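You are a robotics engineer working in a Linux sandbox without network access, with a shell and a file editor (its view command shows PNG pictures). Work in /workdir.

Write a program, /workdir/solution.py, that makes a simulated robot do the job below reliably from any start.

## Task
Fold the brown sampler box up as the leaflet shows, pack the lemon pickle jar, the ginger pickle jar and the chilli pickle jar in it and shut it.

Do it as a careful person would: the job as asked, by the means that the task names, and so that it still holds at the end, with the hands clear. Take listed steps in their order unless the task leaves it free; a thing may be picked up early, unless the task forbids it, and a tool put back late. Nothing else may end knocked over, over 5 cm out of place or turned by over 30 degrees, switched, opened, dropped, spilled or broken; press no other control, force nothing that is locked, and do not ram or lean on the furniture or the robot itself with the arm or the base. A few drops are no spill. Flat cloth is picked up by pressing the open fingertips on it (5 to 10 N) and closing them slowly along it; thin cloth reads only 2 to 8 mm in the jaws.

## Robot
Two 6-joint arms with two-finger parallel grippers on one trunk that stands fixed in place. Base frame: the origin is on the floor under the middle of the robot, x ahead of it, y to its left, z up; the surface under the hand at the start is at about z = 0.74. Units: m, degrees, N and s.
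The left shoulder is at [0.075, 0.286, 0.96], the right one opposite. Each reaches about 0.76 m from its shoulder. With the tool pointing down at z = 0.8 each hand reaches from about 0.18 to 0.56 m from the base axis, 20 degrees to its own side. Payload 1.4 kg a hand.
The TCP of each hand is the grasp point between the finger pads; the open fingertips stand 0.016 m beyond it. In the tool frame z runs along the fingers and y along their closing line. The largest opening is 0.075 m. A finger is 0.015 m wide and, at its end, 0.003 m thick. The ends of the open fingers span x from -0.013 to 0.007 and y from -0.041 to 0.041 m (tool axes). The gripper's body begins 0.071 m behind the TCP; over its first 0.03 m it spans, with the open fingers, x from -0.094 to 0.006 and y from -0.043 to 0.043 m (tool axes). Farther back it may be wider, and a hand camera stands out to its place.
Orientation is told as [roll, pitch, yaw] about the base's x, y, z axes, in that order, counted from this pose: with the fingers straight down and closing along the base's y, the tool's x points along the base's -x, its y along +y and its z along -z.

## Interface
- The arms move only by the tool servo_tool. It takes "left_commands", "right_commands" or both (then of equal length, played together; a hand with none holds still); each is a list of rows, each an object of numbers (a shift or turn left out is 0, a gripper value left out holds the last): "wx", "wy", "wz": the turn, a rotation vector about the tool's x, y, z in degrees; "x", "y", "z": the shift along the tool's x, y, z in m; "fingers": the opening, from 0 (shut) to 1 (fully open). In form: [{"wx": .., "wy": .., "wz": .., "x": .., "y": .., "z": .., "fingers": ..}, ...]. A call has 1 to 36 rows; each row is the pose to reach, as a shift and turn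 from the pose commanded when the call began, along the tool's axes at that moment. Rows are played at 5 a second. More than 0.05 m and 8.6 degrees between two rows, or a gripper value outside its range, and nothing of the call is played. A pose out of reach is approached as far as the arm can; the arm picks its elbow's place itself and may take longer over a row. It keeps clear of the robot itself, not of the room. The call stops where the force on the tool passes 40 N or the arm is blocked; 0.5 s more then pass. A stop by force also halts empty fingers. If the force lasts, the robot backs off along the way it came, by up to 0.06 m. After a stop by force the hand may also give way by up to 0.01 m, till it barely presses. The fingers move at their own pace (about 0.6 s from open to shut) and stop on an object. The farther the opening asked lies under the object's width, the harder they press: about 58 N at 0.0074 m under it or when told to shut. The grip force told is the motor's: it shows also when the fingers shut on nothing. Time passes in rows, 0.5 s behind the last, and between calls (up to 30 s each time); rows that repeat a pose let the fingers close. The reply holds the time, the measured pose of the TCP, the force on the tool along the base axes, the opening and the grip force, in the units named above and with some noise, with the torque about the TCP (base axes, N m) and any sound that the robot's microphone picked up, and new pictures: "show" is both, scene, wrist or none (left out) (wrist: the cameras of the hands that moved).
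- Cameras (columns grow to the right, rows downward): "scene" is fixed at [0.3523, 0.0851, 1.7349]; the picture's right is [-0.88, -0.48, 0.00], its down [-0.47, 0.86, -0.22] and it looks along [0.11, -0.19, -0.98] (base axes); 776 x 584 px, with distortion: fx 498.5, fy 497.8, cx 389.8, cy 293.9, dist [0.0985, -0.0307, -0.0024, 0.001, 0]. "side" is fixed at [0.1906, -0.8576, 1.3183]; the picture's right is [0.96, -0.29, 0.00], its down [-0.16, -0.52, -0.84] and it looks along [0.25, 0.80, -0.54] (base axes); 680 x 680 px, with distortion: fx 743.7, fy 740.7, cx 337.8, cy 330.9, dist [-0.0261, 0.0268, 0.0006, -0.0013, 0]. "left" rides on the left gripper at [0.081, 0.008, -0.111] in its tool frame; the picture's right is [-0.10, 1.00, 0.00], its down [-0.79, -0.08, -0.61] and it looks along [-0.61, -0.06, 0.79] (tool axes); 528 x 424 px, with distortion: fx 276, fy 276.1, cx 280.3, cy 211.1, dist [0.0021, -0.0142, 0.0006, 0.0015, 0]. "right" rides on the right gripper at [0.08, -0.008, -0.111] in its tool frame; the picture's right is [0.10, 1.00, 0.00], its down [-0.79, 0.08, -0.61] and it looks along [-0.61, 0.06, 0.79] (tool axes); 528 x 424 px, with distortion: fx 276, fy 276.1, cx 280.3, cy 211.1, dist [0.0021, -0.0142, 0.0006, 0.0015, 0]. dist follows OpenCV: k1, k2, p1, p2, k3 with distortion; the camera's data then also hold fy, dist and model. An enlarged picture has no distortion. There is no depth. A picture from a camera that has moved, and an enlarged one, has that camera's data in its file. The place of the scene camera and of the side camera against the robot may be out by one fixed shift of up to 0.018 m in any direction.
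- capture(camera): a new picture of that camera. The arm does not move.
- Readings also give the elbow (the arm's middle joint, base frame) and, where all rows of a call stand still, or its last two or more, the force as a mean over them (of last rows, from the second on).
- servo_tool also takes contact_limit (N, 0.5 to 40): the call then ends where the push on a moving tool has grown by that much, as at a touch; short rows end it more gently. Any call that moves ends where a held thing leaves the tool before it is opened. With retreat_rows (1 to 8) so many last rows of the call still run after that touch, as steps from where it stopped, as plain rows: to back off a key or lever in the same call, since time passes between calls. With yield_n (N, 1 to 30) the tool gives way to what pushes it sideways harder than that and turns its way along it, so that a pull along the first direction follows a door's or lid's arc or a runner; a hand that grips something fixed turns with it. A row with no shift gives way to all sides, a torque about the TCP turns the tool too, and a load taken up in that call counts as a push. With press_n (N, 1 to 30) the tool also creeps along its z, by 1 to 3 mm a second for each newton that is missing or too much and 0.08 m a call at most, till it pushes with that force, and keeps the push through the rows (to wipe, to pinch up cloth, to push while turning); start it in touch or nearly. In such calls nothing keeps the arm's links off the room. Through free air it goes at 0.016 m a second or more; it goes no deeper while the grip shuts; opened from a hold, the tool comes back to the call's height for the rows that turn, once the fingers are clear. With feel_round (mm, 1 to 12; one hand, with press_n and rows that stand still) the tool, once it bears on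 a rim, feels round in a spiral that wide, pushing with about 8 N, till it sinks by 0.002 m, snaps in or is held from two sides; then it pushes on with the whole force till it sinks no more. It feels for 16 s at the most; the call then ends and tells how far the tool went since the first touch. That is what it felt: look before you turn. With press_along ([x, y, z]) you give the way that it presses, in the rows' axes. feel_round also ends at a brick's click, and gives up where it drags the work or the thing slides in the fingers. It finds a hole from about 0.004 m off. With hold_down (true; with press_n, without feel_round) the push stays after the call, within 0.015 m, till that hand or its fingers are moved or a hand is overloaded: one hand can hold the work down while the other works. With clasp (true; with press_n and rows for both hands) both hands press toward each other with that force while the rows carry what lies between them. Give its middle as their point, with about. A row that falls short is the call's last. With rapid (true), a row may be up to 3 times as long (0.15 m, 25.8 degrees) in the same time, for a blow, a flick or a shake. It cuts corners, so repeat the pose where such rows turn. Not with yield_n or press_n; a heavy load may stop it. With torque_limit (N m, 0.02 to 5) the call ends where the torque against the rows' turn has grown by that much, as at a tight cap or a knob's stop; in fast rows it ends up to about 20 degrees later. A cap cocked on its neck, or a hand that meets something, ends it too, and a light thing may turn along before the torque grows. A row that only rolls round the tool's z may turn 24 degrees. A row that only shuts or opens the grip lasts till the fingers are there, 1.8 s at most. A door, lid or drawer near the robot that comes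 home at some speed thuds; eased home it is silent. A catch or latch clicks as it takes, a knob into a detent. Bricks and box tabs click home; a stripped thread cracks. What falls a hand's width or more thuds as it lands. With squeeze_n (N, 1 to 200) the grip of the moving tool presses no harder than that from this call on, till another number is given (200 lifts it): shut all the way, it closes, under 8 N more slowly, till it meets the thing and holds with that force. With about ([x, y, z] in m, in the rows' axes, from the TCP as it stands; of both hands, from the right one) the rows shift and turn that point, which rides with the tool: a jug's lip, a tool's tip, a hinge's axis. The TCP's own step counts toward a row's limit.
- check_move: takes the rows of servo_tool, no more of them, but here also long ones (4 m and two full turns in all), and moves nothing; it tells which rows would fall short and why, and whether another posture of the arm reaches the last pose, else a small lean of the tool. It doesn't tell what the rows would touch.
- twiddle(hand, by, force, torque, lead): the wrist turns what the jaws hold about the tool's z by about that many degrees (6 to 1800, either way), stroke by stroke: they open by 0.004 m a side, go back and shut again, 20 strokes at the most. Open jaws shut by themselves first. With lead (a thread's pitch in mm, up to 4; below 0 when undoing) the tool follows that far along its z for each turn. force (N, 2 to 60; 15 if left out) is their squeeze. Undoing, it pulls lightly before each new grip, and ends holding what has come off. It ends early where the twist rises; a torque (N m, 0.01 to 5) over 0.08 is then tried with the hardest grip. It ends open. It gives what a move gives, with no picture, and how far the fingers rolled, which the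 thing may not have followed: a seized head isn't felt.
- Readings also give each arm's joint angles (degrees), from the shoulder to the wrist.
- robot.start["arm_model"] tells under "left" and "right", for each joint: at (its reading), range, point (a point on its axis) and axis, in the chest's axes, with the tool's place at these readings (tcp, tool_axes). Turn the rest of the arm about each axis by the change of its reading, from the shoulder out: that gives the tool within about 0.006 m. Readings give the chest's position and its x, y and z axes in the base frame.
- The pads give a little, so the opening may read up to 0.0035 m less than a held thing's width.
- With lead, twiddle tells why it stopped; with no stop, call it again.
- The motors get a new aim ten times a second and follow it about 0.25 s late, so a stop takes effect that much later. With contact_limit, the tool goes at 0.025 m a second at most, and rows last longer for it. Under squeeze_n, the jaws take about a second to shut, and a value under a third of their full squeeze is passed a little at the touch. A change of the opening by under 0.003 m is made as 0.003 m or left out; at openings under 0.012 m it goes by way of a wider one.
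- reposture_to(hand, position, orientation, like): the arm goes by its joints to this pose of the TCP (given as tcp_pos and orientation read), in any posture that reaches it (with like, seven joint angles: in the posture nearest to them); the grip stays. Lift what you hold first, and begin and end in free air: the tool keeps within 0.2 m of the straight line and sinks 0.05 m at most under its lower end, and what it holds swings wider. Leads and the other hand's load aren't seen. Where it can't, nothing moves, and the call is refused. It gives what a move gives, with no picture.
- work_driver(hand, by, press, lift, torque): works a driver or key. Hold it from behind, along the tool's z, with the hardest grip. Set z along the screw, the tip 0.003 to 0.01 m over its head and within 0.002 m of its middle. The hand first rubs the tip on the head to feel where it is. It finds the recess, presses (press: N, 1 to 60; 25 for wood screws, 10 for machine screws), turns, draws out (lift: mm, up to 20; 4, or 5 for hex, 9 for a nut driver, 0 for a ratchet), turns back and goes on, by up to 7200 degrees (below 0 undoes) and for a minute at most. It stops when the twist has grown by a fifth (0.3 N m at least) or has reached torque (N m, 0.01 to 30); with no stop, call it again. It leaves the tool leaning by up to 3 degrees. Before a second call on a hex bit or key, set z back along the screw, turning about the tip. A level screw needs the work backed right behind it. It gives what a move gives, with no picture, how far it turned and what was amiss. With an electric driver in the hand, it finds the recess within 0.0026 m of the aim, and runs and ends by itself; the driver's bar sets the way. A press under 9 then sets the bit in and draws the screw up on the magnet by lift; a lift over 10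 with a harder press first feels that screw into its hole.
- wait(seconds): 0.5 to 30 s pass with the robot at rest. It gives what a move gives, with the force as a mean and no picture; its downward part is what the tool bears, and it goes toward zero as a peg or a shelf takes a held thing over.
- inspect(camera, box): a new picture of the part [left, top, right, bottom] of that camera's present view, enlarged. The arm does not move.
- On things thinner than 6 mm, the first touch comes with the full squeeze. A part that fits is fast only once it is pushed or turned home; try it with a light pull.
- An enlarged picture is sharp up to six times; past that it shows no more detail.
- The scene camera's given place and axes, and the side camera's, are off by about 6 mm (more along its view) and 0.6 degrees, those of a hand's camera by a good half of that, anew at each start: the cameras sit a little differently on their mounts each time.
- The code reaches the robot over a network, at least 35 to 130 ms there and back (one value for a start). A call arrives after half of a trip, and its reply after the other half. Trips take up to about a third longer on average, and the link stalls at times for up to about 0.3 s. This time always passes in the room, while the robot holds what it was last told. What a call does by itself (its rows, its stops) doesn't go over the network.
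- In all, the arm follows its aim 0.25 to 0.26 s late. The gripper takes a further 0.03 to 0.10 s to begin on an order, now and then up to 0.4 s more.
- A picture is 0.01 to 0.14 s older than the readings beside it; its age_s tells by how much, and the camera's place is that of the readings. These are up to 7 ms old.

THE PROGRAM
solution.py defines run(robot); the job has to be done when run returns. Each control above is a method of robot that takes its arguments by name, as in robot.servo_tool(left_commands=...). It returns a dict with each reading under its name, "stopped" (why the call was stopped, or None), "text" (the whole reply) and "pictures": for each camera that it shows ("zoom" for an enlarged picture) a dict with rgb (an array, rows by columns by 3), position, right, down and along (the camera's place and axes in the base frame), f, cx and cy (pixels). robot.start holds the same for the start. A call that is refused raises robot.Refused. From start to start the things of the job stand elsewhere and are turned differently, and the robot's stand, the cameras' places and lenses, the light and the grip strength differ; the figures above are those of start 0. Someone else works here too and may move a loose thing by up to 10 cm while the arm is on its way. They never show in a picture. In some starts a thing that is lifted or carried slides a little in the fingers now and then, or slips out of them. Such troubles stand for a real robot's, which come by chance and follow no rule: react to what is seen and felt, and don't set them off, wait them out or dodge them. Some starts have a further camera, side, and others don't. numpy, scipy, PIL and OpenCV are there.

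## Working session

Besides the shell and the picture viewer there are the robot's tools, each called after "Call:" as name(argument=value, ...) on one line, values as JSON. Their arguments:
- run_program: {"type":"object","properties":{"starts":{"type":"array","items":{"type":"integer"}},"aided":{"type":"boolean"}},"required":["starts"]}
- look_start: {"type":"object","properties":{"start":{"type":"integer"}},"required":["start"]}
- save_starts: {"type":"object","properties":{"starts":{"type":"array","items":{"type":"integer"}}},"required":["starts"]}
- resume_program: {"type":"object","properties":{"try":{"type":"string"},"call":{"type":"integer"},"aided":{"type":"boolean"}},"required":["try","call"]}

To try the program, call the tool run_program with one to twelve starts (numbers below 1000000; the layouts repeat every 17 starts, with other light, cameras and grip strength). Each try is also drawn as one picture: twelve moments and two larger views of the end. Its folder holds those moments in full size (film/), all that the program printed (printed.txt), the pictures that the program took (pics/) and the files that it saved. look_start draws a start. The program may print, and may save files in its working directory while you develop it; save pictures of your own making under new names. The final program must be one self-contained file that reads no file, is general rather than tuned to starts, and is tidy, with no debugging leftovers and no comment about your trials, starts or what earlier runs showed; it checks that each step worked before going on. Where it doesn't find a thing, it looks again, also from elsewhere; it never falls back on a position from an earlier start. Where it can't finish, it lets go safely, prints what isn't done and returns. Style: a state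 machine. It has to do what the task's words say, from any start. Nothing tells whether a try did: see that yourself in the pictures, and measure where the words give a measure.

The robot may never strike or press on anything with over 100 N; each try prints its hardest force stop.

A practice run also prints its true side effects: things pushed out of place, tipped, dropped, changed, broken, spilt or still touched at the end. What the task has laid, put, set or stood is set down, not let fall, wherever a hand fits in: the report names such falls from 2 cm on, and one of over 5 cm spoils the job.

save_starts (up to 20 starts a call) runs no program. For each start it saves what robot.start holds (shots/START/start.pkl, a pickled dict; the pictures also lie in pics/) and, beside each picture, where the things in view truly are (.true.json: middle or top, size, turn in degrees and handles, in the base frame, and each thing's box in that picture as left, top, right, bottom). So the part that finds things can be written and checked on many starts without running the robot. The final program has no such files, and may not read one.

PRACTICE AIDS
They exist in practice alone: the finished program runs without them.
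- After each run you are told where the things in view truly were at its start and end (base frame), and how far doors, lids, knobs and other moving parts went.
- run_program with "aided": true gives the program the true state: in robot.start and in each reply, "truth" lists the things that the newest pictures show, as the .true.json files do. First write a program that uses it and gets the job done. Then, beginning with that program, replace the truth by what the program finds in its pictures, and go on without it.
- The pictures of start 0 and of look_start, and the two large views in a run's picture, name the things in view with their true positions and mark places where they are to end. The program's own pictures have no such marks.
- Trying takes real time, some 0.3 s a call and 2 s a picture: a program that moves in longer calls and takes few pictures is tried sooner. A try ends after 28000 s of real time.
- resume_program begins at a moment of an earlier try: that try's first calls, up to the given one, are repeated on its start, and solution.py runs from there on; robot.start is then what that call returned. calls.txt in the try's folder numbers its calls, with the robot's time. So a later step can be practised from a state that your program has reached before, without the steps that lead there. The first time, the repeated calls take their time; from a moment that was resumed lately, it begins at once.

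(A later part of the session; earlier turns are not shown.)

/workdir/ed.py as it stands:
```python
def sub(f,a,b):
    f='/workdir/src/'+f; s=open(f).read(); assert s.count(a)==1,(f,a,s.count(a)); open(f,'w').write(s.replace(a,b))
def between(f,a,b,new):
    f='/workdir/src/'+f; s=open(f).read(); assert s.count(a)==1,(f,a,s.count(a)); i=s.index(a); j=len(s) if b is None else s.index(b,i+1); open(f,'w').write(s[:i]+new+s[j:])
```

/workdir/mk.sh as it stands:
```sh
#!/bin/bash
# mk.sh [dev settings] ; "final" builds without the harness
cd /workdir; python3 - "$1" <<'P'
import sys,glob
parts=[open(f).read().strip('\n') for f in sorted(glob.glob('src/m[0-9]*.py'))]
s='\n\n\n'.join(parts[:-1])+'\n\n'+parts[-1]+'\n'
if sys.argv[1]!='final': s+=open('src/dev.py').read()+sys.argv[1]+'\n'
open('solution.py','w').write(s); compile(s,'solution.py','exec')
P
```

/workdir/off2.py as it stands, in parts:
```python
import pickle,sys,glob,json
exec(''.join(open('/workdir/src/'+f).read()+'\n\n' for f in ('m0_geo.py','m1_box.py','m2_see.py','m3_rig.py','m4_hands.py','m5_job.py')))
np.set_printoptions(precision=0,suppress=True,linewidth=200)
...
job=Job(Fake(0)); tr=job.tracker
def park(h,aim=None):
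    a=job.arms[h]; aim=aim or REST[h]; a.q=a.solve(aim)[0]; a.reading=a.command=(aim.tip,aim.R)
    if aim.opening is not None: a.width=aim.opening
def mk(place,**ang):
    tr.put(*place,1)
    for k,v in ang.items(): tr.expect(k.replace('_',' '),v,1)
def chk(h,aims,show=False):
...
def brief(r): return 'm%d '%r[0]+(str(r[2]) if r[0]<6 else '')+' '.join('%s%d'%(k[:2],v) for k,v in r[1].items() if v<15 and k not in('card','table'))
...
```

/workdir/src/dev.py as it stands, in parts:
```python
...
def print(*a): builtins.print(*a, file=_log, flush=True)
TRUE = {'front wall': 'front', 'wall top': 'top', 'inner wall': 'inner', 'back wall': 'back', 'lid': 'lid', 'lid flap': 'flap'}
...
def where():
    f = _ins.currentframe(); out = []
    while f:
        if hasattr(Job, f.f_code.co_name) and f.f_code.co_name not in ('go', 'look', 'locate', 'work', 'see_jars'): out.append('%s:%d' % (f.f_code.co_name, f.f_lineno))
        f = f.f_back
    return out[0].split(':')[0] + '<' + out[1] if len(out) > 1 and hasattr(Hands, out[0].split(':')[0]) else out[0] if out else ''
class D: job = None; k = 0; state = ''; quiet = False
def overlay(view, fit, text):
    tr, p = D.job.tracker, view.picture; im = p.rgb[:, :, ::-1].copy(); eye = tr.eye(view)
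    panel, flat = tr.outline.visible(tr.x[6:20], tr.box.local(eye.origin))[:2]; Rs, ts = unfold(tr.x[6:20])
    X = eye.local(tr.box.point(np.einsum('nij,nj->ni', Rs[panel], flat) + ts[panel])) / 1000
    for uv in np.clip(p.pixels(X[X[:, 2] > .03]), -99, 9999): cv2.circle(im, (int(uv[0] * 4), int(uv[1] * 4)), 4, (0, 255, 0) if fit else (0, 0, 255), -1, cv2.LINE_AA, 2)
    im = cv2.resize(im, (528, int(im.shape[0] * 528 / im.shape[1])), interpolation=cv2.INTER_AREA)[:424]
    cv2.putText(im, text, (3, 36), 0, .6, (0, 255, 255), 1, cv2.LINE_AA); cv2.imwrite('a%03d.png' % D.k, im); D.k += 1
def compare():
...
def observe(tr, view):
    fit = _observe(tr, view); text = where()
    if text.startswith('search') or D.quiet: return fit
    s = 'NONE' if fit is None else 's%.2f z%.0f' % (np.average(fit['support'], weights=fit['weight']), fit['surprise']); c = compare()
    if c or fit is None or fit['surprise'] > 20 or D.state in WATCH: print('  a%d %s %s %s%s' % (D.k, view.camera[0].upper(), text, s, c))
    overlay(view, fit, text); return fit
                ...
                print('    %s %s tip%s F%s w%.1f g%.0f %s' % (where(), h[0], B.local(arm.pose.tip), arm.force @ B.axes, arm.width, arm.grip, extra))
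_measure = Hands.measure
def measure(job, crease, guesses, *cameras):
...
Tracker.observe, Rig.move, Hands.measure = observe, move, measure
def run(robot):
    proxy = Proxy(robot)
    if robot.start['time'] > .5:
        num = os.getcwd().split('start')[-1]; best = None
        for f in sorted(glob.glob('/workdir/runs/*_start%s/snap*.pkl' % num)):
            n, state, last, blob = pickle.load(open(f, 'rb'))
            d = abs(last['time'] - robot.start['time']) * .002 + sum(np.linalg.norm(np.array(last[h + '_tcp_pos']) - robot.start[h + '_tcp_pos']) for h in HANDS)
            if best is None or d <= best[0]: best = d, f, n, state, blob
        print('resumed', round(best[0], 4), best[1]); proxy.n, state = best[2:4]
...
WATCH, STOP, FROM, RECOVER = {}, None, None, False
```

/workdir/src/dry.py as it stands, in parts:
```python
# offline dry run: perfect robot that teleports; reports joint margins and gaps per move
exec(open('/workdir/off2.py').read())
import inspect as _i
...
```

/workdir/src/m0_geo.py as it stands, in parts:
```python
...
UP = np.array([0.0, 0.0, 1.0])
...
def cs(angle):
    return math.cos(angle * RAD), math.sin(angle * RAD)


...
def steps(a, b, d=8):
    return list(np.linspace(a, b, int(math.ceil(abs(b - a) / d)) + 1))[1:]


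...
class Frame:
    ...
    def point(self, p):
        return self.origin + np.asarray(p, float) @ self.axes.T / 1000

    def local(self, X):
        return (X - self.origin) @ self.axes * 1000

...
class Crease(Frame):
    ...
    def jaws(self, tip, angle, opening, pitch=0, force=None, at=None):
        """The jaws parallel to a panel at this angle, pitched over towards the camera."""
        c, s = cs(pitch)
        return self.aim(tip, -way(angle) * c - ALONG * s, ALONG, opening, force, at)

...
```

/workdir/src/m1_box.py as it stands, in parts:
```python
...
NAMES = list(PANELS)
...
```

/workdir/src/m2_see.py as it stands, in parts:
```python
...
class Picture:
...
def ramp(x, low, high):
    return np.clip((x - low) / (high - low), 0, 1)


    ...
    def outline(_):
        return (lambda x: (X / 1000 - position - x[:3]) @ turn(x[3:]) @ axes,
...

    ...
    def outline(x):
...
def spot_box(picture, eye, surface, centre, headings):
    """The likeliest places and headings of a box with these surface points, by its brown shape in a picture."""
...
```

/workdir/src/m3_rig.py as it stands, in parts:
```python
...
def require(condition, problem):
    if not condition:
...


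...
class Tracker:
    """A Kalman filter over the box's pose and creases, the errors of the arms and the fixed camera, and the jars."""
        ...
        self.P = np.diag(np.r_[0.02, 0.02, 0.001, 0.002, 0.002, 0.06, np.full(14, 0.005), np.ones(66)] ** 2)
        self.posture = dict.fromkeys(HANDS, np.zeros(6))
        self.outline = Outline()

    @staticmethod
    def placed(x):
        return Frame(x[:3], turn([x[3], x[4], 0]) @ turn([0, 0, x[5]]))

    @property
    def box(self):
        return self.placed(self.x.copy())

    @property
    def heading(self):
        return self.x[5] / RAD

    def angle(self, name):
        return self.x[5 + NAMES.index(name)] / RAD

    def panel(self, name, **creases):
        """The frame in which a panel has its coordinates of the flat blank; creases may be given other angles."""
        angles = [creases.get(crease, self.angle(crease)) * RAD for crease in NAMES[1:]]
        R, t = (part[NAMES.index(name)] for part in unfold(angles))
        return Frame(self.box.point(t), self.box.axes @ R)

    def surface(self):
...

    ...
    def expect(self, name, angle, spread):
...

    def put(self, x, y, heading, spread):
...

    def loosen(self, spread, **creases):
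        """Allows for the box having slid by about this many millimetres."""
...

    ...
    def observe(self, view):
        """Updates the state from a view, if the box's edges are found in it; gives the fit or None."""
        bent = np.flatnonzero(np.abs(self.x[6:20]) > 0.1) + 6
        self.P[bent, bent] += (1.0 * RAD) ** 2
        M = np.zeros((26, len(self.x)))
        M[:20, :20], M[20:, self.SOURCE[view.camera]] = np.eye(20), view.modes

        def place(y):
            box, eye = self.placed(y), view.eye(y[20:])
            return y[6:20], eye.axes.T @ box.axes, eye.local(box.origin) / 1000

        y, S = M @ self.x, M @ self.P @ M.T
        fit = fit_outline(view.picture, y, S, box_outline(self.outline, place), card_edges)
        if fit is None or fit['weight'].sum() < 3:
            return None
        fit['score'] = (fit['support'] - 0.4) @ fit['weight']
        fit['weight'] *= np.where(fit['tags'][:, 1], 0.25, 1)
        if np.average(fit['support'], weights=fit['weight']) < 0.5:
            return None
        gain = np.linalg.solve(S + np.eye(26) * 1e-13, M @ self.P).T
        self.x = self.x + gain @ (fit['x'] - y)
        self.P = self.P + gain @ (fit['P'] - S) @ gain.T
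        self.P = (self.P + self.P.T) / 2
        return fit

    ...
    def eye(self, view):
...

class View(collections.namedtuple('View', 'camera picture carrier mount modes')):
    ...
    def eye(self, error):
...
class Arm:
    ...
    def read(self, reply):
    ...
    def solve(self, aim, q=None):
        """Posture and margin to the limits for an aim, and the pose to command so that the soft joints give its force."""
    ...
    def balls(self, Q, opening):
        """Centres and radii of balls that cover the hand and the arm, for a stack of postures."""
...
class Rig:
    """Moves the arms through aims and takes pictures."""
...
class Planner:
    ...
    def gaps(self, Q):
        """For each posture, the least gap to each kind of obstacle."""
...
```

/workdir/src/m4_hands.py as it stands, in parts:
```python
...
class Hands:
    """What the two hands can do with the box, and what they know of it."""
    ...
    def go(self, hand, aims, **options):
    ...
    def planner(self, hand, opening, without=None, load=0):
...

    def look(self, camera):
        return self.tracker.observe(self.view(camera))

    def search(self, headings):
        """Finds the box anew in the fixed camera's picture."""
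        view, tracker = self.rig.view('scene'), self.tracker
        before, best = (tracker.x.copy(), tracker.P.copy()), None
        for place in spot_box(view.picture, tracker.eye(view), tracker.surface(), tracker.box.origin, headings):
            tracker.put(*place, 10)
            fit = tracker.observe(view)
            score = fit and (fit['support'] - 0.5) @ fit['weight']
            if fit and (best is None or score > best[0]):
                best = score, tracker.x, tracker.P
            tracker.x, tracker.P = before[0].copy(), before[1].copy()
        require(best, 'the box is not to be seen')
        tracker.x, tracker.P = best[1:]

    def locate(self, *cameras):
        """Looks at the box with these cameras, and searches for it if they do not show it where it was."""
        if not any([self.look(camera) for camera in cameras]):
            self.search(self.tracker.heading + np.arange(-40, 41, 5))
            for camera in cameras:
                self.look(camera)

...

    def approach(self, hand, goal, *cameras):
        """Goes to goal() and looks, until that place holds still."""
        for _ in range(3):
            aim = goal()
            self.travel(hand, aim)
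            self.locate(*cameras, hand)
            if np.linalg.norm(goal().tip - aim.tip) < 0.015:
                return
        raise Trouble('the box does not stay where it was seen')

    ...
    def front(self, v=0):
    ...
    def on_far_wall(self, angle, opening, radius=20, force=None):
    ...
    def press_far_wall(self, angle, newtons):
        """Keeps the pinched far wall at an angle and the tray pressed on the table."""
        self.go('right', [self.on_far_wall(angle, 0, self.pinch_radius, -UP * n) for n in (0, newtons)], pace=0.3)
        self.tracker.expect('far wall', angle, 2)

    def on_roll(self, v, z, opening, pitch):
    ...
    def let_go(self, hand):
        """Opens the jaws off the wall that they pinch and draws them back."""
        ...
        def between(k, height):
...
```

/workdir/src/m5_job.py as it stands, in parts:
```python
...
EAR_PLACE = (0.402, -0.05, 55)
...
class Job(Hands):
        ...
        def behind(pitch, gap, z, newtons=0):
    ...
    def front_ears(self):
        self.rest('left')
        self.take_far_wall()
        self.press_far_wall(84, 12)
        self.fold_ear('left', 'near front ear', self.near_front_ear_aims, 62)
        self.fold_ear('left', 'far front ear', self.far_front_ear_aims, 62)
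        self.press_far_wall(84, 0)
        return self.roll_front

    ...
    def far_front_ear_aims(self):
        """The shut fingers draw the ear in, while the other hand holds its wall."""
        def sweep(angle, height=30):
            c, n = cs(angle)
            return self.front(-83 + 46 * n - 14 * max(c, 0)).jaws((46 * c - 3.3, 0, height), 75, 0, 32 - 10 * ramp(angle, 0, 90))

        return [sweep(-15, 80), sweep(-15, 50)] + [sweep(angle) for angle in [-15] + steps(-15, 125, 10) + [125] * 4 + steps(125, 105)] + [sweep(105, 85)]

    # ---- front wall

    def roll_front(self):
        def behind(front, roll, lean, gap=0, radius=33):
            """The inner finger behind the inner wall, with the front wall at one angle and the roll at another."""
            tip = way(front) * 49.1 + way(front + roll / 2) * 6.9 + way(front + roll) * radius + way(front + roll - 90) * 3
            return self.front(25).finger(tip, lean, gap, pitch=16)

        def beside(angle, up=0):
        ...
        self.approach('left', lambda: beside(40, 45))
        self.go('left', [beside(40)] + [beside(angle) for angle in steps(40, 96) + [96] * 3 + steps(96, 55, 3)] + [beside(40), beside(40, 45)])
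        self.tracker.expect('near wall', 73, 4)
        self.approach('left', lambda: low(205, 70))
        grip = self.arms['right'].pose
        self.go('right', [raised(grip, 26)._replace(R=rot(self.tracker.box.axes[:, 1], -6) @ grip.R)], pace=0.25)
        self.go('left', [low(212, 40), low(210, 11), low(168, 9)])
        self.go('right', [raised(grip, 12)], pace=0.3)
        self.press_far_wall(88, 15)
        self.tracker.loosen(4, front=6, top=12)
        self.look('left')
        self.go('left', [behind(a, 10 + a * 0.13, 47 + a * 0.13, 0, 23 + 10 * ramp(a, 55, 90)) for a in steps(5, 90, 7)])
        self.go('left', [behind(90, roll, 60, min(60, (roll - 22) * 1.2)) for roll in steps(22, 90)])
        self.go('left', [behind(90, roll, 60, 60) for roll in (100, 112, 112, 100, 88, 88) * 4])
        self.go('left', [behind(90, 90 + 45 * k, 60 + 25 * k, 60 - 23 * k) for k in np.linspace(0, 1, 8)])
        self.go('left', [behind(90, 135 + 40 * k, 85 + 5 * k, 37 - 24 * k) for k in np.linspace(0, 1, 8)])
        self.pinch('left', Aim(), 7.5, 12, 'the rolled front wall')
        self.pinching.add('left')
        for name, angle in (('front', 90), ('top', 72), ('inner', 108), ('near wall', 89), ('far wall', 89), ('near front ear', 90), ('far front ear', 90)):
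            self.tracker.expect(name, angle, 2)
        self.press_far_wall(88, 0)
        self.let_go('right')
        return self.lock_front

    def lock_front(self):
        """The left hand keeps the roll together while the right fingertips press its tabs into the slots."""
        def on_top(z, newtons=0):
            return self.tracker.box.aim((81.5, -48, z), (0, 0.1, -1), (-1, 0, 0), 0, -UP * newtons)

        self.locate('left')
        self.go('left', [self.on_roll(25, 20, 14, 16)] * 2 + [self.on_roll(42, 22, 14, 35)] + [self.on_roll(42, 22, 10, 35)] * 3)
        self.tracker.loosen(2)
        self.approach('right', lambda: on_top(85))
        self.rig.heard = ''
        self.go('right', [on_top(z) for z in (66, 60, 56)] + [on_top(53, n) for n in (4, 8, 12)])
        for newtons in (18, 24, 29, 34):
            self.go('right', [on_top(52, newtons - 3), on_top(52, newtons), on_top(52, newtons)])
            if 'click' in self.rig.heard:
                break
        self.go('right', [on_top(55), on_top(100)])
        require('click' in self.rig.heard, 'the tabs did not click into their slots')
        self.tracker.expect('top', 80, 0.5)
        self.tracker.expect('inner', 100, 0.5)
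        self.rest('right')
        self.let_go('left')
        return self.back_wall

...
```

View /workdir/v/a.png

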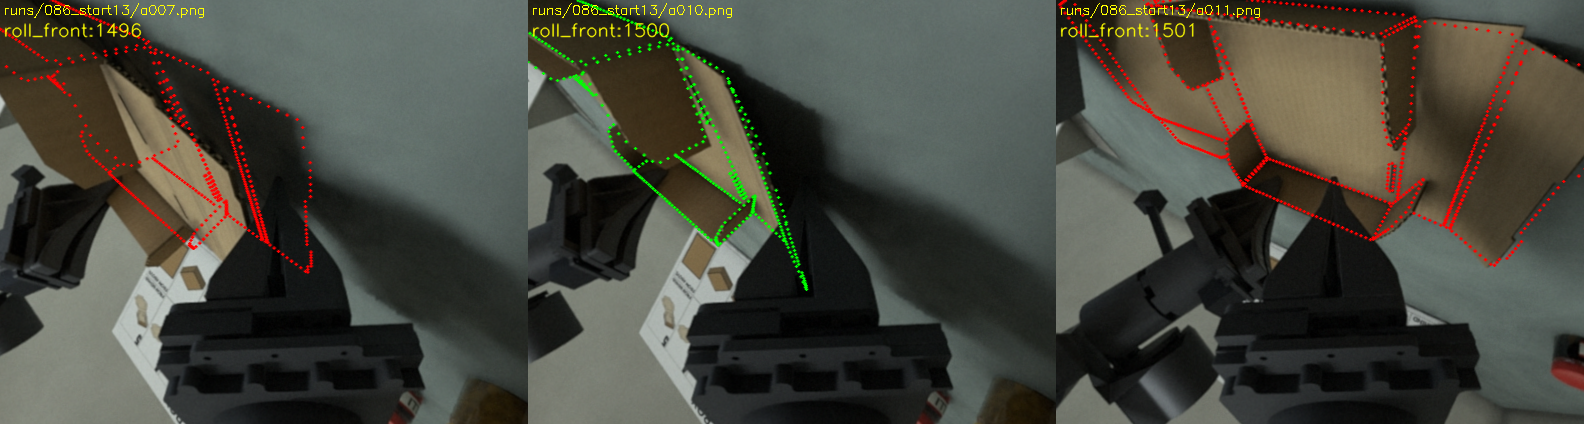

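```bash
cd /workdir
cat > e.py <<'E'
exec(open('/workdir/ed.py').read())
sub('m4_hands.py','''[self.on_far_wall(angle, 0, self.pinch_radius, -UP * n) for n in (0, newtons)], pace=0.3)''','''[self.on_far_wall(angle, 0, self.pinch_radius, -UP * newtons)], pace=0.3)''')
between('m5_job.py','''        """The shut fingers draw the ear in, while''','''    # ---- front wall''','''        """The shut fingers draw the ear in and press it against its wall, which the other hand holds."""
        def sweep(angle, height=28):
            c, n = cs(angle)
            crease = self.front(-84 + 46 * n - 14 * max(c, 0) + 9 * ramp(angle, 100, 150))
            return crease.jaws((46 * c - 3.3, 0, height), 75, 0, np.interp(angle, (0, 90, 140), (32, 26, 33)), np.array([-n, c, 0]) * 3 * ramp(angle, 0, 60))

        return [sweep(-15, 80), sweep(-15, 50)] + [sweep(angle) for angle in [-15] + steps(-15, 165, 10) + [165] * 4 + steps(165, 115)] + [sweep(115, 85)]

''')
sub('m5_job.py','''        self.press_far_wall(88, 15)
''','''        self.press_far_wall(76, 15)
''')
sub('m5_job.py','''        self.go('left', [behind(90, roll, 60, min(60''','''        self.press_far_wall(88, 15)
        self.go('left', [behind(90, roll, 60, min(60''')
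sub('m5_job.py',"self.far_front_ear_aims, 62)","self.far_front_ear_aims, 70)")
E
python3 e.py; cat > t.py <<'E'
exec(open('/workdir/off2.py').read())
mk(EAR_PLACE,far_wall=84,near_wall=75,near_back_ear=90,far_back_ear=90,near_front_ear=80,far_front_ear=175)
park('right',job.on_far_wall(84,0))
A=job.far_front_ear_aims()
print(brief(chk('left',A)))
tr.expect('far front ear',0,1)
a=job.arms['left']; pts=tr.box.point(tr.surface()); keep=tr.outline.cloud_panel!=NAMES.index('far front ear'); K=cKDTree(pts[keep])
for aim in A[::2]:
    q=a.solve(aim)[0]; C,r=a.balls(q[None],0); d,i=K.query(C[0]); k=np.argmin(d-r)
    print(tr.box.local(aim.tip), round((d-r)[k]*1000), k, NAMES[tr.outline.cloud_panel[keep][i[k]]], round(job.planner('left',0).gaps(q[None])['arm'][0]*1000))
E
python3 t.py
```

```text
m43 ar12
[ 128. -109.   81.] 55 13 far wall 90
[ 128. -109.   29.] 34 0 front 86
[129. -94.  29.] 27 0 front 89
[125. -77.  29.] 26 0 front 88
[116. -61.  29.] 26 0 front 84
[103. -48.  29.] 26 0 front 75
[ 87. -39.  29.] 26 0 front 60
[ 71. -39.  29.] 26 0 base 45
[ 57. -42.  29.] 26 0 base 32
[ 46. -50.  29.] 25 30 near wall 20
[ 39. -63.  29.] 12 16 far wall 11
[ 39. -63.  29.] 12 16 far wall 11
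[ 39. -63.  29.] 12 16 far wall 11
[ 43. -52.  29.] 23 3 far wall 17
[ 50. -46.  29.] 26 0 base 25
[ 59. -41.  29.] 26 0 base 33
[ 64. -40.  86.] 55 1 far wall 50
```

```bash
cd /workdir; ./mk.sh "WATCH={'front_ears':'','roll_front':'hand','lock_front':'hand','back_wall':'scene'};STOP='pack'"
```

```text
(no output)
```

Call:
resume_program(try="085_start13", call=128, aided=true)

```text
start 13: the program ran to its end; ended at 337 s after 67 calls; force stops 0; side effects: sampler front is still touched; sampler inner is still touched; picture: runs/087_start13/film.png
truly, at the start (base frame, m): brown sampler box middle [0.503, -0.16, 0.741], turned 155.0 degrees; lemon pickle jar middle [0.582, 0.055, 0.76], turned 112.0 degrees; brown sampler box inside top [0.503, -0.162, 0.743], turned 155.0 degrees; ginger pickle jar middle [0.44, 0.176, 0.76], turned 132.0 degrees; chilli pickle jar middle [0.687, -0.004, 0.76], turned 164.0 degrees; brown sampler box right side middle [0.407, -0.116, 0.741], turned to 0.0 degrees (shut 90.0, open 0.0); brown sampler box right back ear middle [0.361, -0.217, 0.741], turned to 0.0 degrees (shut 90.0, open 0.0); brown sampler box right front ear middle [0.454, -0.014, 0.741], turned to -0.0 degrees (shut 90.0, open 0.0); brown sampler box right lid wing middle [0.324, -0.32, 0.741], turned to 0.0 degrees (shut 90.0, open 0.0); brown sampler box back wall middle [0.457, -0.261, 0.741], turned to -0.0 degrees (shut 90.0, open 0.0); brown sampler box inner wall middle [0.573, -0.009, 0.741], turned to 0.0 degrees (shut 90.0, open 0.0); brown sampler box wall top middle [0.561, -0.034, 0.741], turned to -0.0 degrees (shut 90.0, open 0.0); brown sampler box lid middle [0.413, -0.358, 0.741], turned to 0.0 degrees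 (shut 90.0, open 0.0); brown sampler box front wall middle [0.55, -0.059, 0.741], turned to -0.0 degrees (shut 90.0, open 0.0); brown sampler box left side middle [0.6, -0.205, 0.741], turned to 0.0 degrees (shut 90.0, open 0.0); brown sampler box left back ear middle [0.553, -0.305, 0.741], turned to 0.0 degrees (shut 90.0, open 0.0)
truly, at the end (base frame, m): brown sampler box middle [0.312, -0.129, 0.742], turned 145.0 degrees; lemon pickle jar middle [0.592, 0.102, 0.76], turned 116.0 degrees; brown sampler box inside top [0.311, -0.131, 0.743], turned 145.0 degrees; ginger pickle jar middle [0.501, 0.171, 0.76], turned 134.0 degrees; chilli pickle jar middle [0.687, -0.004, 0.76], turned 164.0 degrees; brown sampler box inner wall middle [0.358, -0.064, 0.77], turned to 119.0 degrees (shut 90.0, open 0.0); brown sampler box front wall middle [0.362, -0.059, 0.766], turned to 90.5 degrees (shut 90.0, open 0.0); brown sampler box right front ear middle [0.317, -0.031, 0.767], turned to 90.0 degrees (shut 90.0, open 0.0); brown sampler box wall top middle [0.36, -0.062, 0.792], turned to 60.1 degrees (shut 90.0, open 0.0); brown sampler box left front ear middle [0.403, -0.092, 0.767], turned to 90.0 degrees (shut 90.0, open 0.0); brown sampler box left side middle [0.379, -0.177, 0.766], turned to 87.9 degrees (shut 90.0, open 0.0); brown sampler box right side middle [0.245, -0.082, 0.766], turned to 87.9 degrees (shut 90.0, open 0.0); brown sampler box left back ear middle [0.308, -0.229, 0.767], turned to 89.6 degrees (shut 90.0, open 0.0); brown sampler box right back ear middle [0.219, -0.166, 0.767], turned to 89.3 degrees (shut 90.0, open 0.0); brown sampler box back wall middle [0.247, -0.22, 0.741], turned to 0.0 degrees (shut 90.0, open 0.0); brown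 sampler box lid middle [0.186, -0.306, 0.741], turned to 0.0 degrees (shut 90.0, open 0.0)
truly, parts that move: brown sampler box right side turns from 90 (shut) to 0 (open) degrees: 0 at the start, 0 to 88.1 on the way, 87.9 at the end; brown sampler box right back ear turns from 90 (shut) to 0 (open) degrees: 0 at the start, -1.3 to 145.6 on the way, 89.3 at the end; brown sampler box right front ear turns from 90 (shut) to 0 (open) degrees: -0 at the start, -0.8 to 101.5 on the way, 90 at the end; brown sampler box right lid wing turns from 90 (shut) to 0 (open) degrees: 0 at the start, 0 to 1.3 on the way, 1.3 at the end; brown sampler box back wall turns from 90 (shut) to 0 (open) degrees: -0 at the start, -1.6 to 1.6 on the way, 0 at the end; brown sampler box inner wall turns from 90 (shut) to 0 (open) degrees: 0 at the start, 0 to 119.2 on the way, 119 at the end; brown sampler box wall top turns from 90 (shut) to 0 (open) degrees: -0 at the start, -0.5 to 64.3 on the way, 60.1 at the end; brown sampler box lid turns from 90 (shut) to 0 (open) degrees: 0 at the start, -0.1 to 0.1 on the way, 0 at the end
```

```bash
cd /workdir; d=$(ls -d runs/* | tail -1); echo $d; cat $d/log.txt
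```

```text
runs/087_start13
resumed 0.0004 /workdir/runs/085_start13/snap128.pkl
== front_ears call 128 t244 cpu0
  a0 R approach<take_far_wall:1103 s0.75 z4 Fwa=70-4 FBea=90+0 Nwa=70-2 NBea=90+2 box(402 -57 55 t0) err(1 6 -0.5)
    take_far_wall<front_ears:1416 r tip[-43. -90.  22.] F[-1. -1.  2.] w40.5 g0 
    pinch<take_far_wall:1106 r tip[-43. -89.  21.] F[ 0. -0.  3.] w2.1 g55 
    press_far_wall<front_ears:1417 r tip[-45. -83.  21.] F[-0. -3. 12.] w2.1 g54 
  a1 L approach<fold_ear:1425 s0.82 z3 Fwa=83+1
    fold_ear:1426 l tip[ 56. 102.  79.] F[-1. -4. -0.] w43.3 g0 
  a2 measure near front ear 83 Fwa=84-3 NFea=79+4
  a4 L approach<fold_ear:1425 s0.89 z9
    fold_ear:1426 l tip[ 54. -44.  88.] F[-1.  1. -2.] w0.0 g42 
  a5 measure far front ear 86 Fwa=84+1 FFea=90-5
    press_far_wall<front_ears:1420 r tip[-43. -83.  23.] F[-3.  3.  2.] w2.1 g55 
== roll_front call 145 t277 cpu4
    carry<roll_front:1490 r tip[-145.  -69.   23.] F[ 2. -2.  4.] w2.1 g55 a7 box(336 -130 53 t0) err(68 78 1.4)
  a8 S carry<roll_front:1490 s0.71 z5 Fwa=83-2 err(-1 5 -0.6)
  a9 R carry<roll_front:1490 s0.74 z13 FBea=90-3
  a10 L approach<roll_front:1491 s0.81 z3 FFea=90-1
    roll_front:1492 l tip[ 47. 115.  65.] F[-0. -2. -3.] w0.0 g42 a11 Nwa=80-12
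  a12 L approach<roll_front:1494 s0.69 z4 Nwa=80-4
    roll_front:1496 r tip[-47. -81.  49.] F[ 3. -3. -2.] w2.1 g55 a13 Fwa=80+1 box(334 -129 52 t6)
    roll_front:1497 l tip[171.  26.   6.] F[ 3. -5. -3.] w0.0 g42 a14 err(2 5 0.5)
    roll_front:1498 r tip[-44. -82.  36.] F[-2.  1. -0.] w2.1 g55 a15 fro=7-7 top=4-4 inn=3-3 Fwa=85-4 box(334 -131 53 t2)
    press_far_wall<roll_front:1499 r tip[-50. -86.  22.] F[-2. -0. 23.] w2.1 g54 a16 Fwa=79+1 box(332 -134 53 t4) err(3 9 -0.5)
  a17 L roll_front:1501 s0.60 z34 fro=6+2 top=3+3 Fwa=79-2 err(-1 -9 0.2)
    roll_front:1502 l tip[81. 25. 84.] F[ 2. -1. -0.] w0.0 g42 a18 fro=91-83 top=24-17 inn=7-7 Fwa=75+2 FFea=95-5 Nwa=77-2 NFea=94-13 box(332 -134 53 t0)
    press_far_wall<roll_front:1503 r tip[-38. -75.  23.] F[ 5. -1. 12.] w2.1 g55 a19 Fwa=85-8 FFea=92-2
    roll_front:1504 l tip[70. 24. 48.] F[1. 3. 5.] w60.6 g1 a20 top=62-55 inn=18-18 Fwa=85+3 FFea=100-10 Nwa=84-9 NFea=102-20 box(331 -137 53 t0) err(-0 -6 0.2)
    roll_front:1505 l tip[72. 23. 46.] F[-1. -0.  1.] w60.6 g0 a21 inn=24-24 FFea=94-5 NFea=95-14
    roll_front:1506 l tip[75. 23. 34.] F[3. 4. 6.] w36.7 g2 a22 top=60-53 inn=69-69 Nwa=86-11
    roll_front:1507 l tip[86. 23. 26.] F[ 3.  1. 17.] w12.9 g15 a23 top=62-55 inn=108-108 FFea=91-1 NFea=91-10
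    pinch<roll_front:1508 l tip[87. 22. 24.] F[3. 0. 9.] w8.6 g36 a24 top=64-58 inn=115-115 Fwa=88+0
    press_far_wall<roll_front:1512 r tip[-38. -78.  24.] F[-4.  5.  5.] w2.3 g55 a25 fro=90-0 top=64+8 inn=116-8 Nwa=88+1 NFea=90+0 box(331 -140 54 t0) err(-0 -3 -0.8)
    let_go<roll_front:1513 r tip[-50. -80.  96.] F[ 1. -1. -2.] w28.1 g0 a26
== lock_front call 182 t327 cpu8
  a27 L lock_front:1521 s0.69 z7 NFea=90-3 err(-3 1 -1.2)
    lock_front:1522 l tip[83. 41. 20.] F[-1. -3. -1.] w9.3 g4 a28 top=60+12 inn=119-11 box(312 -129 55 t0) err(17 -12 -1.2)
  a29 R approach<lock_front:1524 NONE
  a30 R approach<lock_front:1524 NONE err(-32 -36 4.8)
  a31 R approach<lock_front:1524 NONE
TROUBLE the box is not to be seen [('lock_front', 1524), ('approach', 1052), ('locate', 1027), ('search', 1021)]
  a32 
  a33 
  a34 
END call 195 t336 cpu11
```

```bash
cd /workdir; cat > e.py <<'E'
exec(open('/workdir/ed.py').read())
sub('m5_job.py','''        self.tracker.loosen(4, front=6, top=12)
        self.look('left')
''','')
sub('m5_job.py','''        self.press_far_wall(88, 0)
        self.let_go('right')
''','''        self.locate('left')
        self.go('left', [self.on_roll(25, 20, 13, 16)] * 2 + [self.on_roll(42, 20, 13, 35)] + [self.on_roll(42, 20, 10, 35)] * 3)
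        self.press_far_wall(88, 0)
        self.let_go('right')
''')
sub('m5_job.py','''        self.locate('left')
        self.go('left', [self.on_roll(25, 20, 14, 16)] * 2 + [self.on_roll(42, 22, 14, 35)] + [self.on_roll(42, 22, 10, 35)] * 3)
        self.tracker.loosen(2)
''','')
sub('m5_job.py',"('top', 72), ('inner', 108)","('top', 64), ('inner', 116)")
between('m4_hands.py','    def locate(self','    def approach(self','''    def explain(self, views, slide, crease, guesses):
        """The best fit to these views, if the box has slid by about this much: score, support and state."""
        tracker, before, best = self.tracker, self.tracker.state, (0, 0, None)
        for guess in guesses:
            tracker.loosen(slide)
            if crease:
                tracker.expect(crease, guess, 10)
            fits = [fit for view in views if (fit := tracker.observe(view))]
            score = sum(fit['score'] for fit in fits)
            if score > best[0]:
                best = score, min(fit['quality'] for fit in fits), tracker.state
            tracker.state = before
        return best

    def locate(self, *cameras, crease=None, guesses=(None,)):
        """Looks at the box with these cameras, and searches for it if they do not show it where it was."""
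        views = [self.view(camera) for camera in cameras]
        score, quality, state = self.explain(views, 0, crease, guesses)
        if quality < 0.66:
            slid = self.explain(views, 15, crease, guesses)
            if slid[0] > 1.3 * score + 0.5 and slid[1] > 0.6:
                state = slid[2]
        if state is None:
            self.search(self.tracker.heading + np.arange(-40, 41, 5))
            state = self.explain(views, 0, crease, guesses)[2]
        require(state, 'the box is not to be seen')
        self.tracker.state = state

    def measure(self, crease, guesses, *cameras):
        """The angle of a crease that has been worked: of these guesses, the one that leads to the best fit."""
        self.locate(*cameras, crease=crease, guesses=guesses)
        return self.tracker.angle(crease)

''')
between('m4_hands.py','    def look(self','    def explain(self','''    def search(self, headings):
        """Finds the box anew in the fixed camera's picture."""
        view, tracker = self.rig.view('scene'), self.tracker
        before, found = tracker.state, []
        for place in spot_box(view.picture, tracker.eye(view), tracker.surface(), tracker.box.origin, headings):
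            tracker.put(*place, 10)
            found.append(self.explain([view], 0, None, [None]))
            tracker.state = before
        state = max(found, key=lambda fit: fit[0])[2]
        require(state, 'the box is not to be seen')
        tracker.state = state

''')
sub('m3_rig.py','''    @property
    def box(self):''','''    @property
    def state(self):
        return self.x.copy(), self.P.copy()

    @state.setter
    def state(self, state):
        self.x, self.P = state[0].copy(), state[1].copy()

    @property
    def box(self):''')
sub('m3_rig.py','''        if np.average(fit['support'], weights=fit['weight']) < 0.5:
''','''        fit['quality'] = np.average(fit['support'], weights=fit['weight'])
        if fit['quality'] < 0.5:
''')
between('dev.py','_measure = Hands.measure','def run(robot)','''_locate, _explain = Hands.locate, Hands.explain
def explain(job, views, slide, crease, guesses):
    r = _explain(job, views, slide, crease, guesses); D.tried.append('%d:%.1f/%.2f' % (slide, *r[:2])); return r
def locate(job, *cameras, crease=None, guesses=(None,)):
    tr = job.tracker; views = {c: job.view(c) for c in cameras}; T = {TRUE[n[18:]]: t['now'] for n, t in job.rig.robot.truth.items() if n[18:] in TRUE}
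    if crease:
        keep = [(v.camera, {k: a for k, a in v.picture.__dict__.items() if k not in ('warmth', 'redness', 'light')}, v.carrier.origin, v.carrier.axes, v.mount, v.modes) for v in views.values()]
        pickle.dump((crease, guesses, tr.x, tr.P, keep, T), open('m%03d.pkl' % D.k, 'wb'))
    job.view, D.quiet, D.tried, ok = views.get, True, [], None
    try: _locate(job, *cameras, crease=crease, guesses=guesses); ok = True
    finally:
        D.quiet = False; del job.view; c = compare(); text = where()
        if c or len(D.tried) > 1 or crease or D.state in WATCH:
            print('  a%d %s %s %s%s%s' % (D.k, ''.join(c[0].upper() for c in cameras), text, ' '.join(D.tried), ' [%s %.0f]' % (crease, tr.angle(crease)) if crease else '', c))
        for v in views.values(): overlay(v, ok, text)
D.tried = []
Tracker.observe, Rig.move, Hands.locate, Hands.explain = observe, move, locate, explain
''')
sub('dev.py',"('go', 'look', 'locate', 'work', 'see_jars')","('go', 'look', 'locate', 'work', 'see_jars', 'explain', 'measure')")
E
python3 e.py; grep -n "self.look(" src/*.py; ./mk.sh "WATCH={'roll_front':'','lock_front':'hand','back_wall':'scene'};STOP='pack'"
```

```text
(no output)
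```

Call:
resume_program(try="087_start13", call=145, aided=true)

```text
start 13: the program ran to its end; ended at 341 s after 40 calls; force stops 0; side effects: sampler front is still touched; sampler inner is still touched; picture: runs/088_start13/film.png
truly, at the start (base frame, m): brown sampler box middle [0.503, -0.16, 0.741], turned 155.0 degrees; lemon pickle jar middle [0.582, 0.055, 0.76], turned 112.0 degrees; brown sampler box inside top [0.503, -0.162, 0.743], turned 155.0 degrees; ginger pickle jar middle [0.44, 0.176, 0.76], turned 132.0 degrees; chilli pickle jar middle [0.687, -0.004, 0.76], turned 164.0 degrees; brown sampler box right side middle [0.407, -0.116, 0.741], turned to 0.0 degrees (shut 90.0, open 0.0); brown sampler box right back ear middle [0.361, -0.217, 0.741], turned to 0.0 degrees (shut 90.0, open 0.0); brown sampler box right front ear middle [0.454, -0.014, 0.741], turned to -0.0 degrees (shut 90.0, open 0.0); brown sampler box right lid wing middle [0.324, -0.32, 0.741], turned to 0.0 degrees (shut 90.0, open 0.0); brown sampler box back wall middle [0.457, -0.261, 0.741], turned to -0.0 degrees (shut 90.0, open 0.0); brown sampler box inner wall middle [0.573, -0.009, 0.741], turned to 0.0 degrees (shut 90.0, open 0.0); brown sampler box wall top middle [0.561, -0.034, 0.741], turned to -0.0 degrees (shut 90.0, open 0.0); brown sampler box lid middle [0.413, -0.358, 0.741], turned to 0.0 degrees (shut 90.0, open 0.0); brown sampler box front wall middle [0.55, -0.059, 0.741], turned to -0.0 degrees (shut 90.0, open 0.0); brown sampler box left side middle [0.6, -0.205, 0.741], turned to 0.0 degrees (shut 90.0, open 0.0); brown sampler box left back ear middle [0.553, -0.305, 0.741], turned to 0.0 degrees (shut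 90.0, open 0.0)
truly, at the end (base frame, m): brown sampler box middle [0.33, -0.131, 0.741], turned 143.0 degrees; lemon pickle jar middle [0.592, 0.102, 0.76], turned 116.0 degrees; brown sampler box inside top [0.329, -0.132, 0.743], turned 143.0 degrees; ginger pickle jar middle [0.501, 0.171, 0.76], turned 134.0 degrees; chilli pickle jar middle [0.687, -0.004, 0.76], turned 164.0 degrees; brown sampler box right front ear middle [0.338, -0.033, 0.767], turned to 89.9 degrees (shut 90.0, open 0.0); brown sampler box inner wall middle [0.378, -0.067, 0.769], turned to 108.2 degrees (shut 90.0, open 0.0); brown sampler box front wall middle [0.382, -0.062, 0.766], turned to 89.8 degrees (shut 90.0, open 0.0); brown sampler box wall top middle [0.38, -0.064, 0.792], turned to 69.6 degrees (shut 90.0, open 0.0); brown sampler box left front ear middle [0.422, -0.096, 0.767], turned to 89.9 degrees (shut 90.0, open 0.0); brown sampler box right side middle [0.264, -0.082, 0.766], turned to 88.3 degrees (shut 90.0, open 0.0); brown sampler box left side middle [0.396, -0.18, 0.766], turned to 88.3 degrees (shut 90.0, open 0.0); brown sampler box right back ear middle [0.236, -0.165, 0.767], turned to 89.5 degrees (shut 90.0, open 0.0); brown sampler box left back ear middle [0.324, -0.23, 0.767], turned to 89.8 degrees (shut 90.0, open 0.0); brown sampler box back wall middle [0.263, -0.22, 0.742], turned to 0.1 degrees (shut 90.0, open 0.0); brown sampler box lid middle [0.2, -0.305, 0.742], turned to -0.1 degrees (shut 90.0, open 0.0)
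truly, parts that move: brown sampler box right side turns from 90 (shut) to 0 (open) degrees: 0 at the start, 0 to 88.4 on the way, 88.3 at the end; brown sampler box right back ear turns from 90 (shut) to 0 (open) degrees: 0 at the start, 0 to 89.7 on the way, 89.5 at the end; brown sampler box right front ear turns from 90 (shut) to 0 (open) degrees: -0 at the start, -0.8 to 102.5 on the way, 89.9 at the end; brown sampler box right lid wing turns from 90 (shut) to 0 (open) degrees: 0 at the start, 0 to 0 on the way, 0 at the end; brown sampler box back wall turns from 90 (shut) to 0 (open) degrees: -0 at the start, -1.7 to 1.5 on the way, 0.1 at the end; brown sampler box inner wall turns from 90 (shut) to 0 (open) degrees: 0 at the start, 0 to 108.8 on the way, 108.2 at the end; brown sampler box wall top turns from 90 (shut) to 0 (open) degrees: -0 at the start, -0.5 to 79.8 on the way, 69.6 at the end; brown sampler box lid turns from 90 (shut) to 0 (open) degrees: 0 at the start, -0.2 to 0.1 on the way, -0.1 at the end
```

```bash
cd /workdir; d=$(ls -d runs/* | tail -1); echo $d; cat $d/log.txt
```

```text
runs/088_start13
resumed 0.0005 /workdir/runs/087_start13/snap145.pkl
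== roll_front call 145 t277 cpu1
    carry<roll_front:1504 r tip[-145.  -70.   23.] F[ 3. -2.  4.] w2.1 g54 
  a0 SR carry<roll_front:1504 0:13.4/0.71 Fwa=83-5 FFea=90-3 FBea=90-3 Nwa=68-2 NFea=79+4 NBea=90+2 box(336 -130 53 t0) err(-1 5 -0.4)
  a2 L approach<roll_front:1505 0:5.3/0.81
    roll_front:1506 l tip[ 46. 116.  65.] F[-0. -1. -3.] w0.0 g42 
  a3 L approach<roll_front:1508 0:6.2/0.69 Nwa=80-4
    roll_front:1510 r tip[-47. -80.  48.] F[ 1. -1. -2.] w2.1 g55 
    roll_front:1511 l tip[172.  26.   5.] F[ 4. -4. -2.] w0.0 g42 
    roll_front:1512 r tip[-45. -82.  35.] F[-4.  2.  1.] w2.1 g55 
    press_far_wall<roll_front:1513 r tip[-50. -85.  22.] F[-4.  0. 21.] w2.1 g55 
    roll_front:1514 l tip[80. 25. 86.] F[ 2. -6. -1.] w0.0 g42 
    press_far_wall<roll_front:1515 r tip[-50. -80.  22.] F[-4. -2. 23.] w2.1 g55 
    roll_front:1516 l tip[70. 24. 49.] F[1. 1. 5.] w60.4 g1 
    roll_front:1517 l tip[71. 23. 46.] F[ 1. -1.  1.] w60.2 g0 
    roll_front:1518 l tip[66. 22. 34.] F[-1.  3.  5.] w37.2 g1 
    roll_front:1519 l tip[74. 22. 24.] F[ 0. -1. 13.] w15.2 g16 
    pinch<roll_front:1520 l tip[78. 22. 23.] F[-0.  3.  9.] w8.6 g55 
  a4 L roll_front:1524 0:6.8/0.77 fro=90-2 top=71-7 inn=109+7 Fwa=88+0 FFea=90+0 Nwa=88+1 NFea=90-3 box(332 -134 53 t0) err(3 9 -0.3)
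    roll_front:1525 l tip[79. 32. 23.] F[-1. -4.  0.] w10.4 g4 
    press_far_wall<roll_front:1526 r tip[-48. -80.  23.] F[-7.  4. 12.] w2.1 g55 
    let_go<roll_front:1527 r tip[-58. -82.  96.] F[-0.  0. -2.] w28.1 g0 
== lock_front call 168 t328 cpu5
  a5 R approach<lock_front:1535 0:4.9/0.82 box(330 -131 53 t0) err(3 4 -0.1)
    lock_front:1537 r tip[ 81. -48.  55.] F[-2.  1. 17.] w0.0 g41 a6
    lock_front:1539 r tip[ 81. -49.  54.] F[-2.  2. 22.] w0.0 g41 a7
    lock_front:1539 r tip[ 81. -48.  53.] F[-3.  2. 27.] w0.0 g41 a8
    lock_front:1539 r tip[ 80. -47.  52.] F[ 0.  0. 29.] w0.0 g41 a9
    lock_front:1539 r tip[ 79. -48.  49.] F[-2.  1. 30.] w0.0 g41 a10
    lock_front:1542 r tip[ 81. -48.  99.] F[-2.  1. -2.] w0.0 g41 a11
TROUBLE the tabs did not click into their slots [('lock_front', 1543)]
  a12 
  a13 
  a14 
END call 185 t340 cpu5
```

```bash
cd /workdir; d=runs/088_start13; ls $d/pics | tail -24 | tr '\n' ' '; python3 - <<'E'
import cv2,glob,numpy as np,json
fs=sorted(glob.glob('/workdir/runs/088_start13/pics/*right.png'))
print(fs[-8:])
ims=[cv2.resize(cv2.imread(f)[60:330,130:430],None,fx=1.76,fy=1.76,interpolation=cv2.INTER_CUBIC) for f in (fs[-8],fs[-7],fs[-5],fs[-4],fs[-3],fs[-2])]
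cv2.imwrite('/workdir/v/a.png',np.vstack([np.hstack(ims[:3]),np.hstack(ims[3:])]))
E
cat e14.py; grep -n "click" -B8 runs/047*/log.txt runs/047*/printed.txt 2>/dev/null| cut -c1-220 | tail -30
```

```text
191_left.json 191_left.png 204_left.json 204_left.png 210_right.json 210_right.png 212_right.json 212_right.png 214_right.json 214_right.png 216_right.json 216_right.png 218_right.json 218_right.png 220_right.json 220_right.png 222_right.json 222_right.png 223_zoom.json 223_zoom.png 224_left.json 224_left.png 225_right.json 225_right.png ['/workdir/runs/088_start13/pics/210_right.png', '/workdir/runs/088_start13/pics/212_right.png', '/workdir/runs/088_start13/pics/214_right.png', '/workdir/runs/088_start13/pics/216_right.png', '/workdir/runs/088_start13/pics/218_right.png', '/workdir/runs/088_start13/pics/220_right.png', '/workdir/runs/088_start13/pics/222_right.png', '/workdir/runs/088_start13/pics/225_right.png']
def main(robot):
    g=Rig(robot,0); B=g.B
    g.cmd['left']=g.meas('left')
    carry(g,'left',(.34,-.075),90,lift=.001); g.look('left'); B=g.B
    H=Hinge(B.P(86.5,0,1.5),B.D(1,0),UP,B.D(0,1))
    def at(v,z,f,p=0,u=83): return tipW(B.P(u,v,z),H.R(90,p),f/1000)
    g.go('left',[at(45,18,12,-20)]*2+[at(45,16,9,-24)],say='loose'); g.look('left')
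    for p,z in ((28,14),(31,12),(32,9),(32,5),(32,1),(32,-3),(32,-7),(32,-11),(32,-15)):
        g.go('left',[at(45,z+2,9,-p+1),at(45,z,9,-p)],say='press'); g.look('left')
        if g.force('left')[2]>30 or g.ang['wall top']>86: break
    g.look('side',(60,0,20),half=.1)
    g.go('left',[at(45,20,9,-26),at(45,20,25,-26),at(45,20,25,-26)],say='ease'); g.look('left'); g.look('side',(60,0,20),half=.1)
runs/047_start0/log.txt-1-resumed 0.0005 /workdir/runs/038_start0/rec.pkl
runs/047_start0/log.txt-2-carry   t349.3 l tip(107 97 20) z(-0.02 0.33 -0.94) F(-2 -6 3) T(-0.1 -0.0 -0.0) w8.6 g34
runs/047_start0/log.txt-3-  >> 0  Lfe=90 Lside=88 Lwing=1 Rbe=74 Rfe=90 Rside=88 front=90 inner=113 top=67 box 341 -73 743 90 1
runs/047_start0/log.txt-4-loose   t350.7 l tip(86 45 20) z(0.01 0.41 -0.91) F(2 3 9) T(-1.0 -0.1 -0.0) w9.2 g8
runs/047_start0/log.txt-5-  >> 1   box 339 -72 743 -269 1
runs/047_start0/log.txt-6-   ! stopped in row 1 (left hand): the held thing left the tool
runs/047_start0/log.txt-7-press   t352.7 l tip(85 41 24) z(0.03 0.46 -0.89) F(2 2 21) T(-2.4 0.0 -0.0) w9.2 g9
runs/047_start0/log.txt-8-  >> 2  inner=104 top=76 box 340 -72 746 -268 3
runs/047_start0/log.txt:9:   ! heard: click, click
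```

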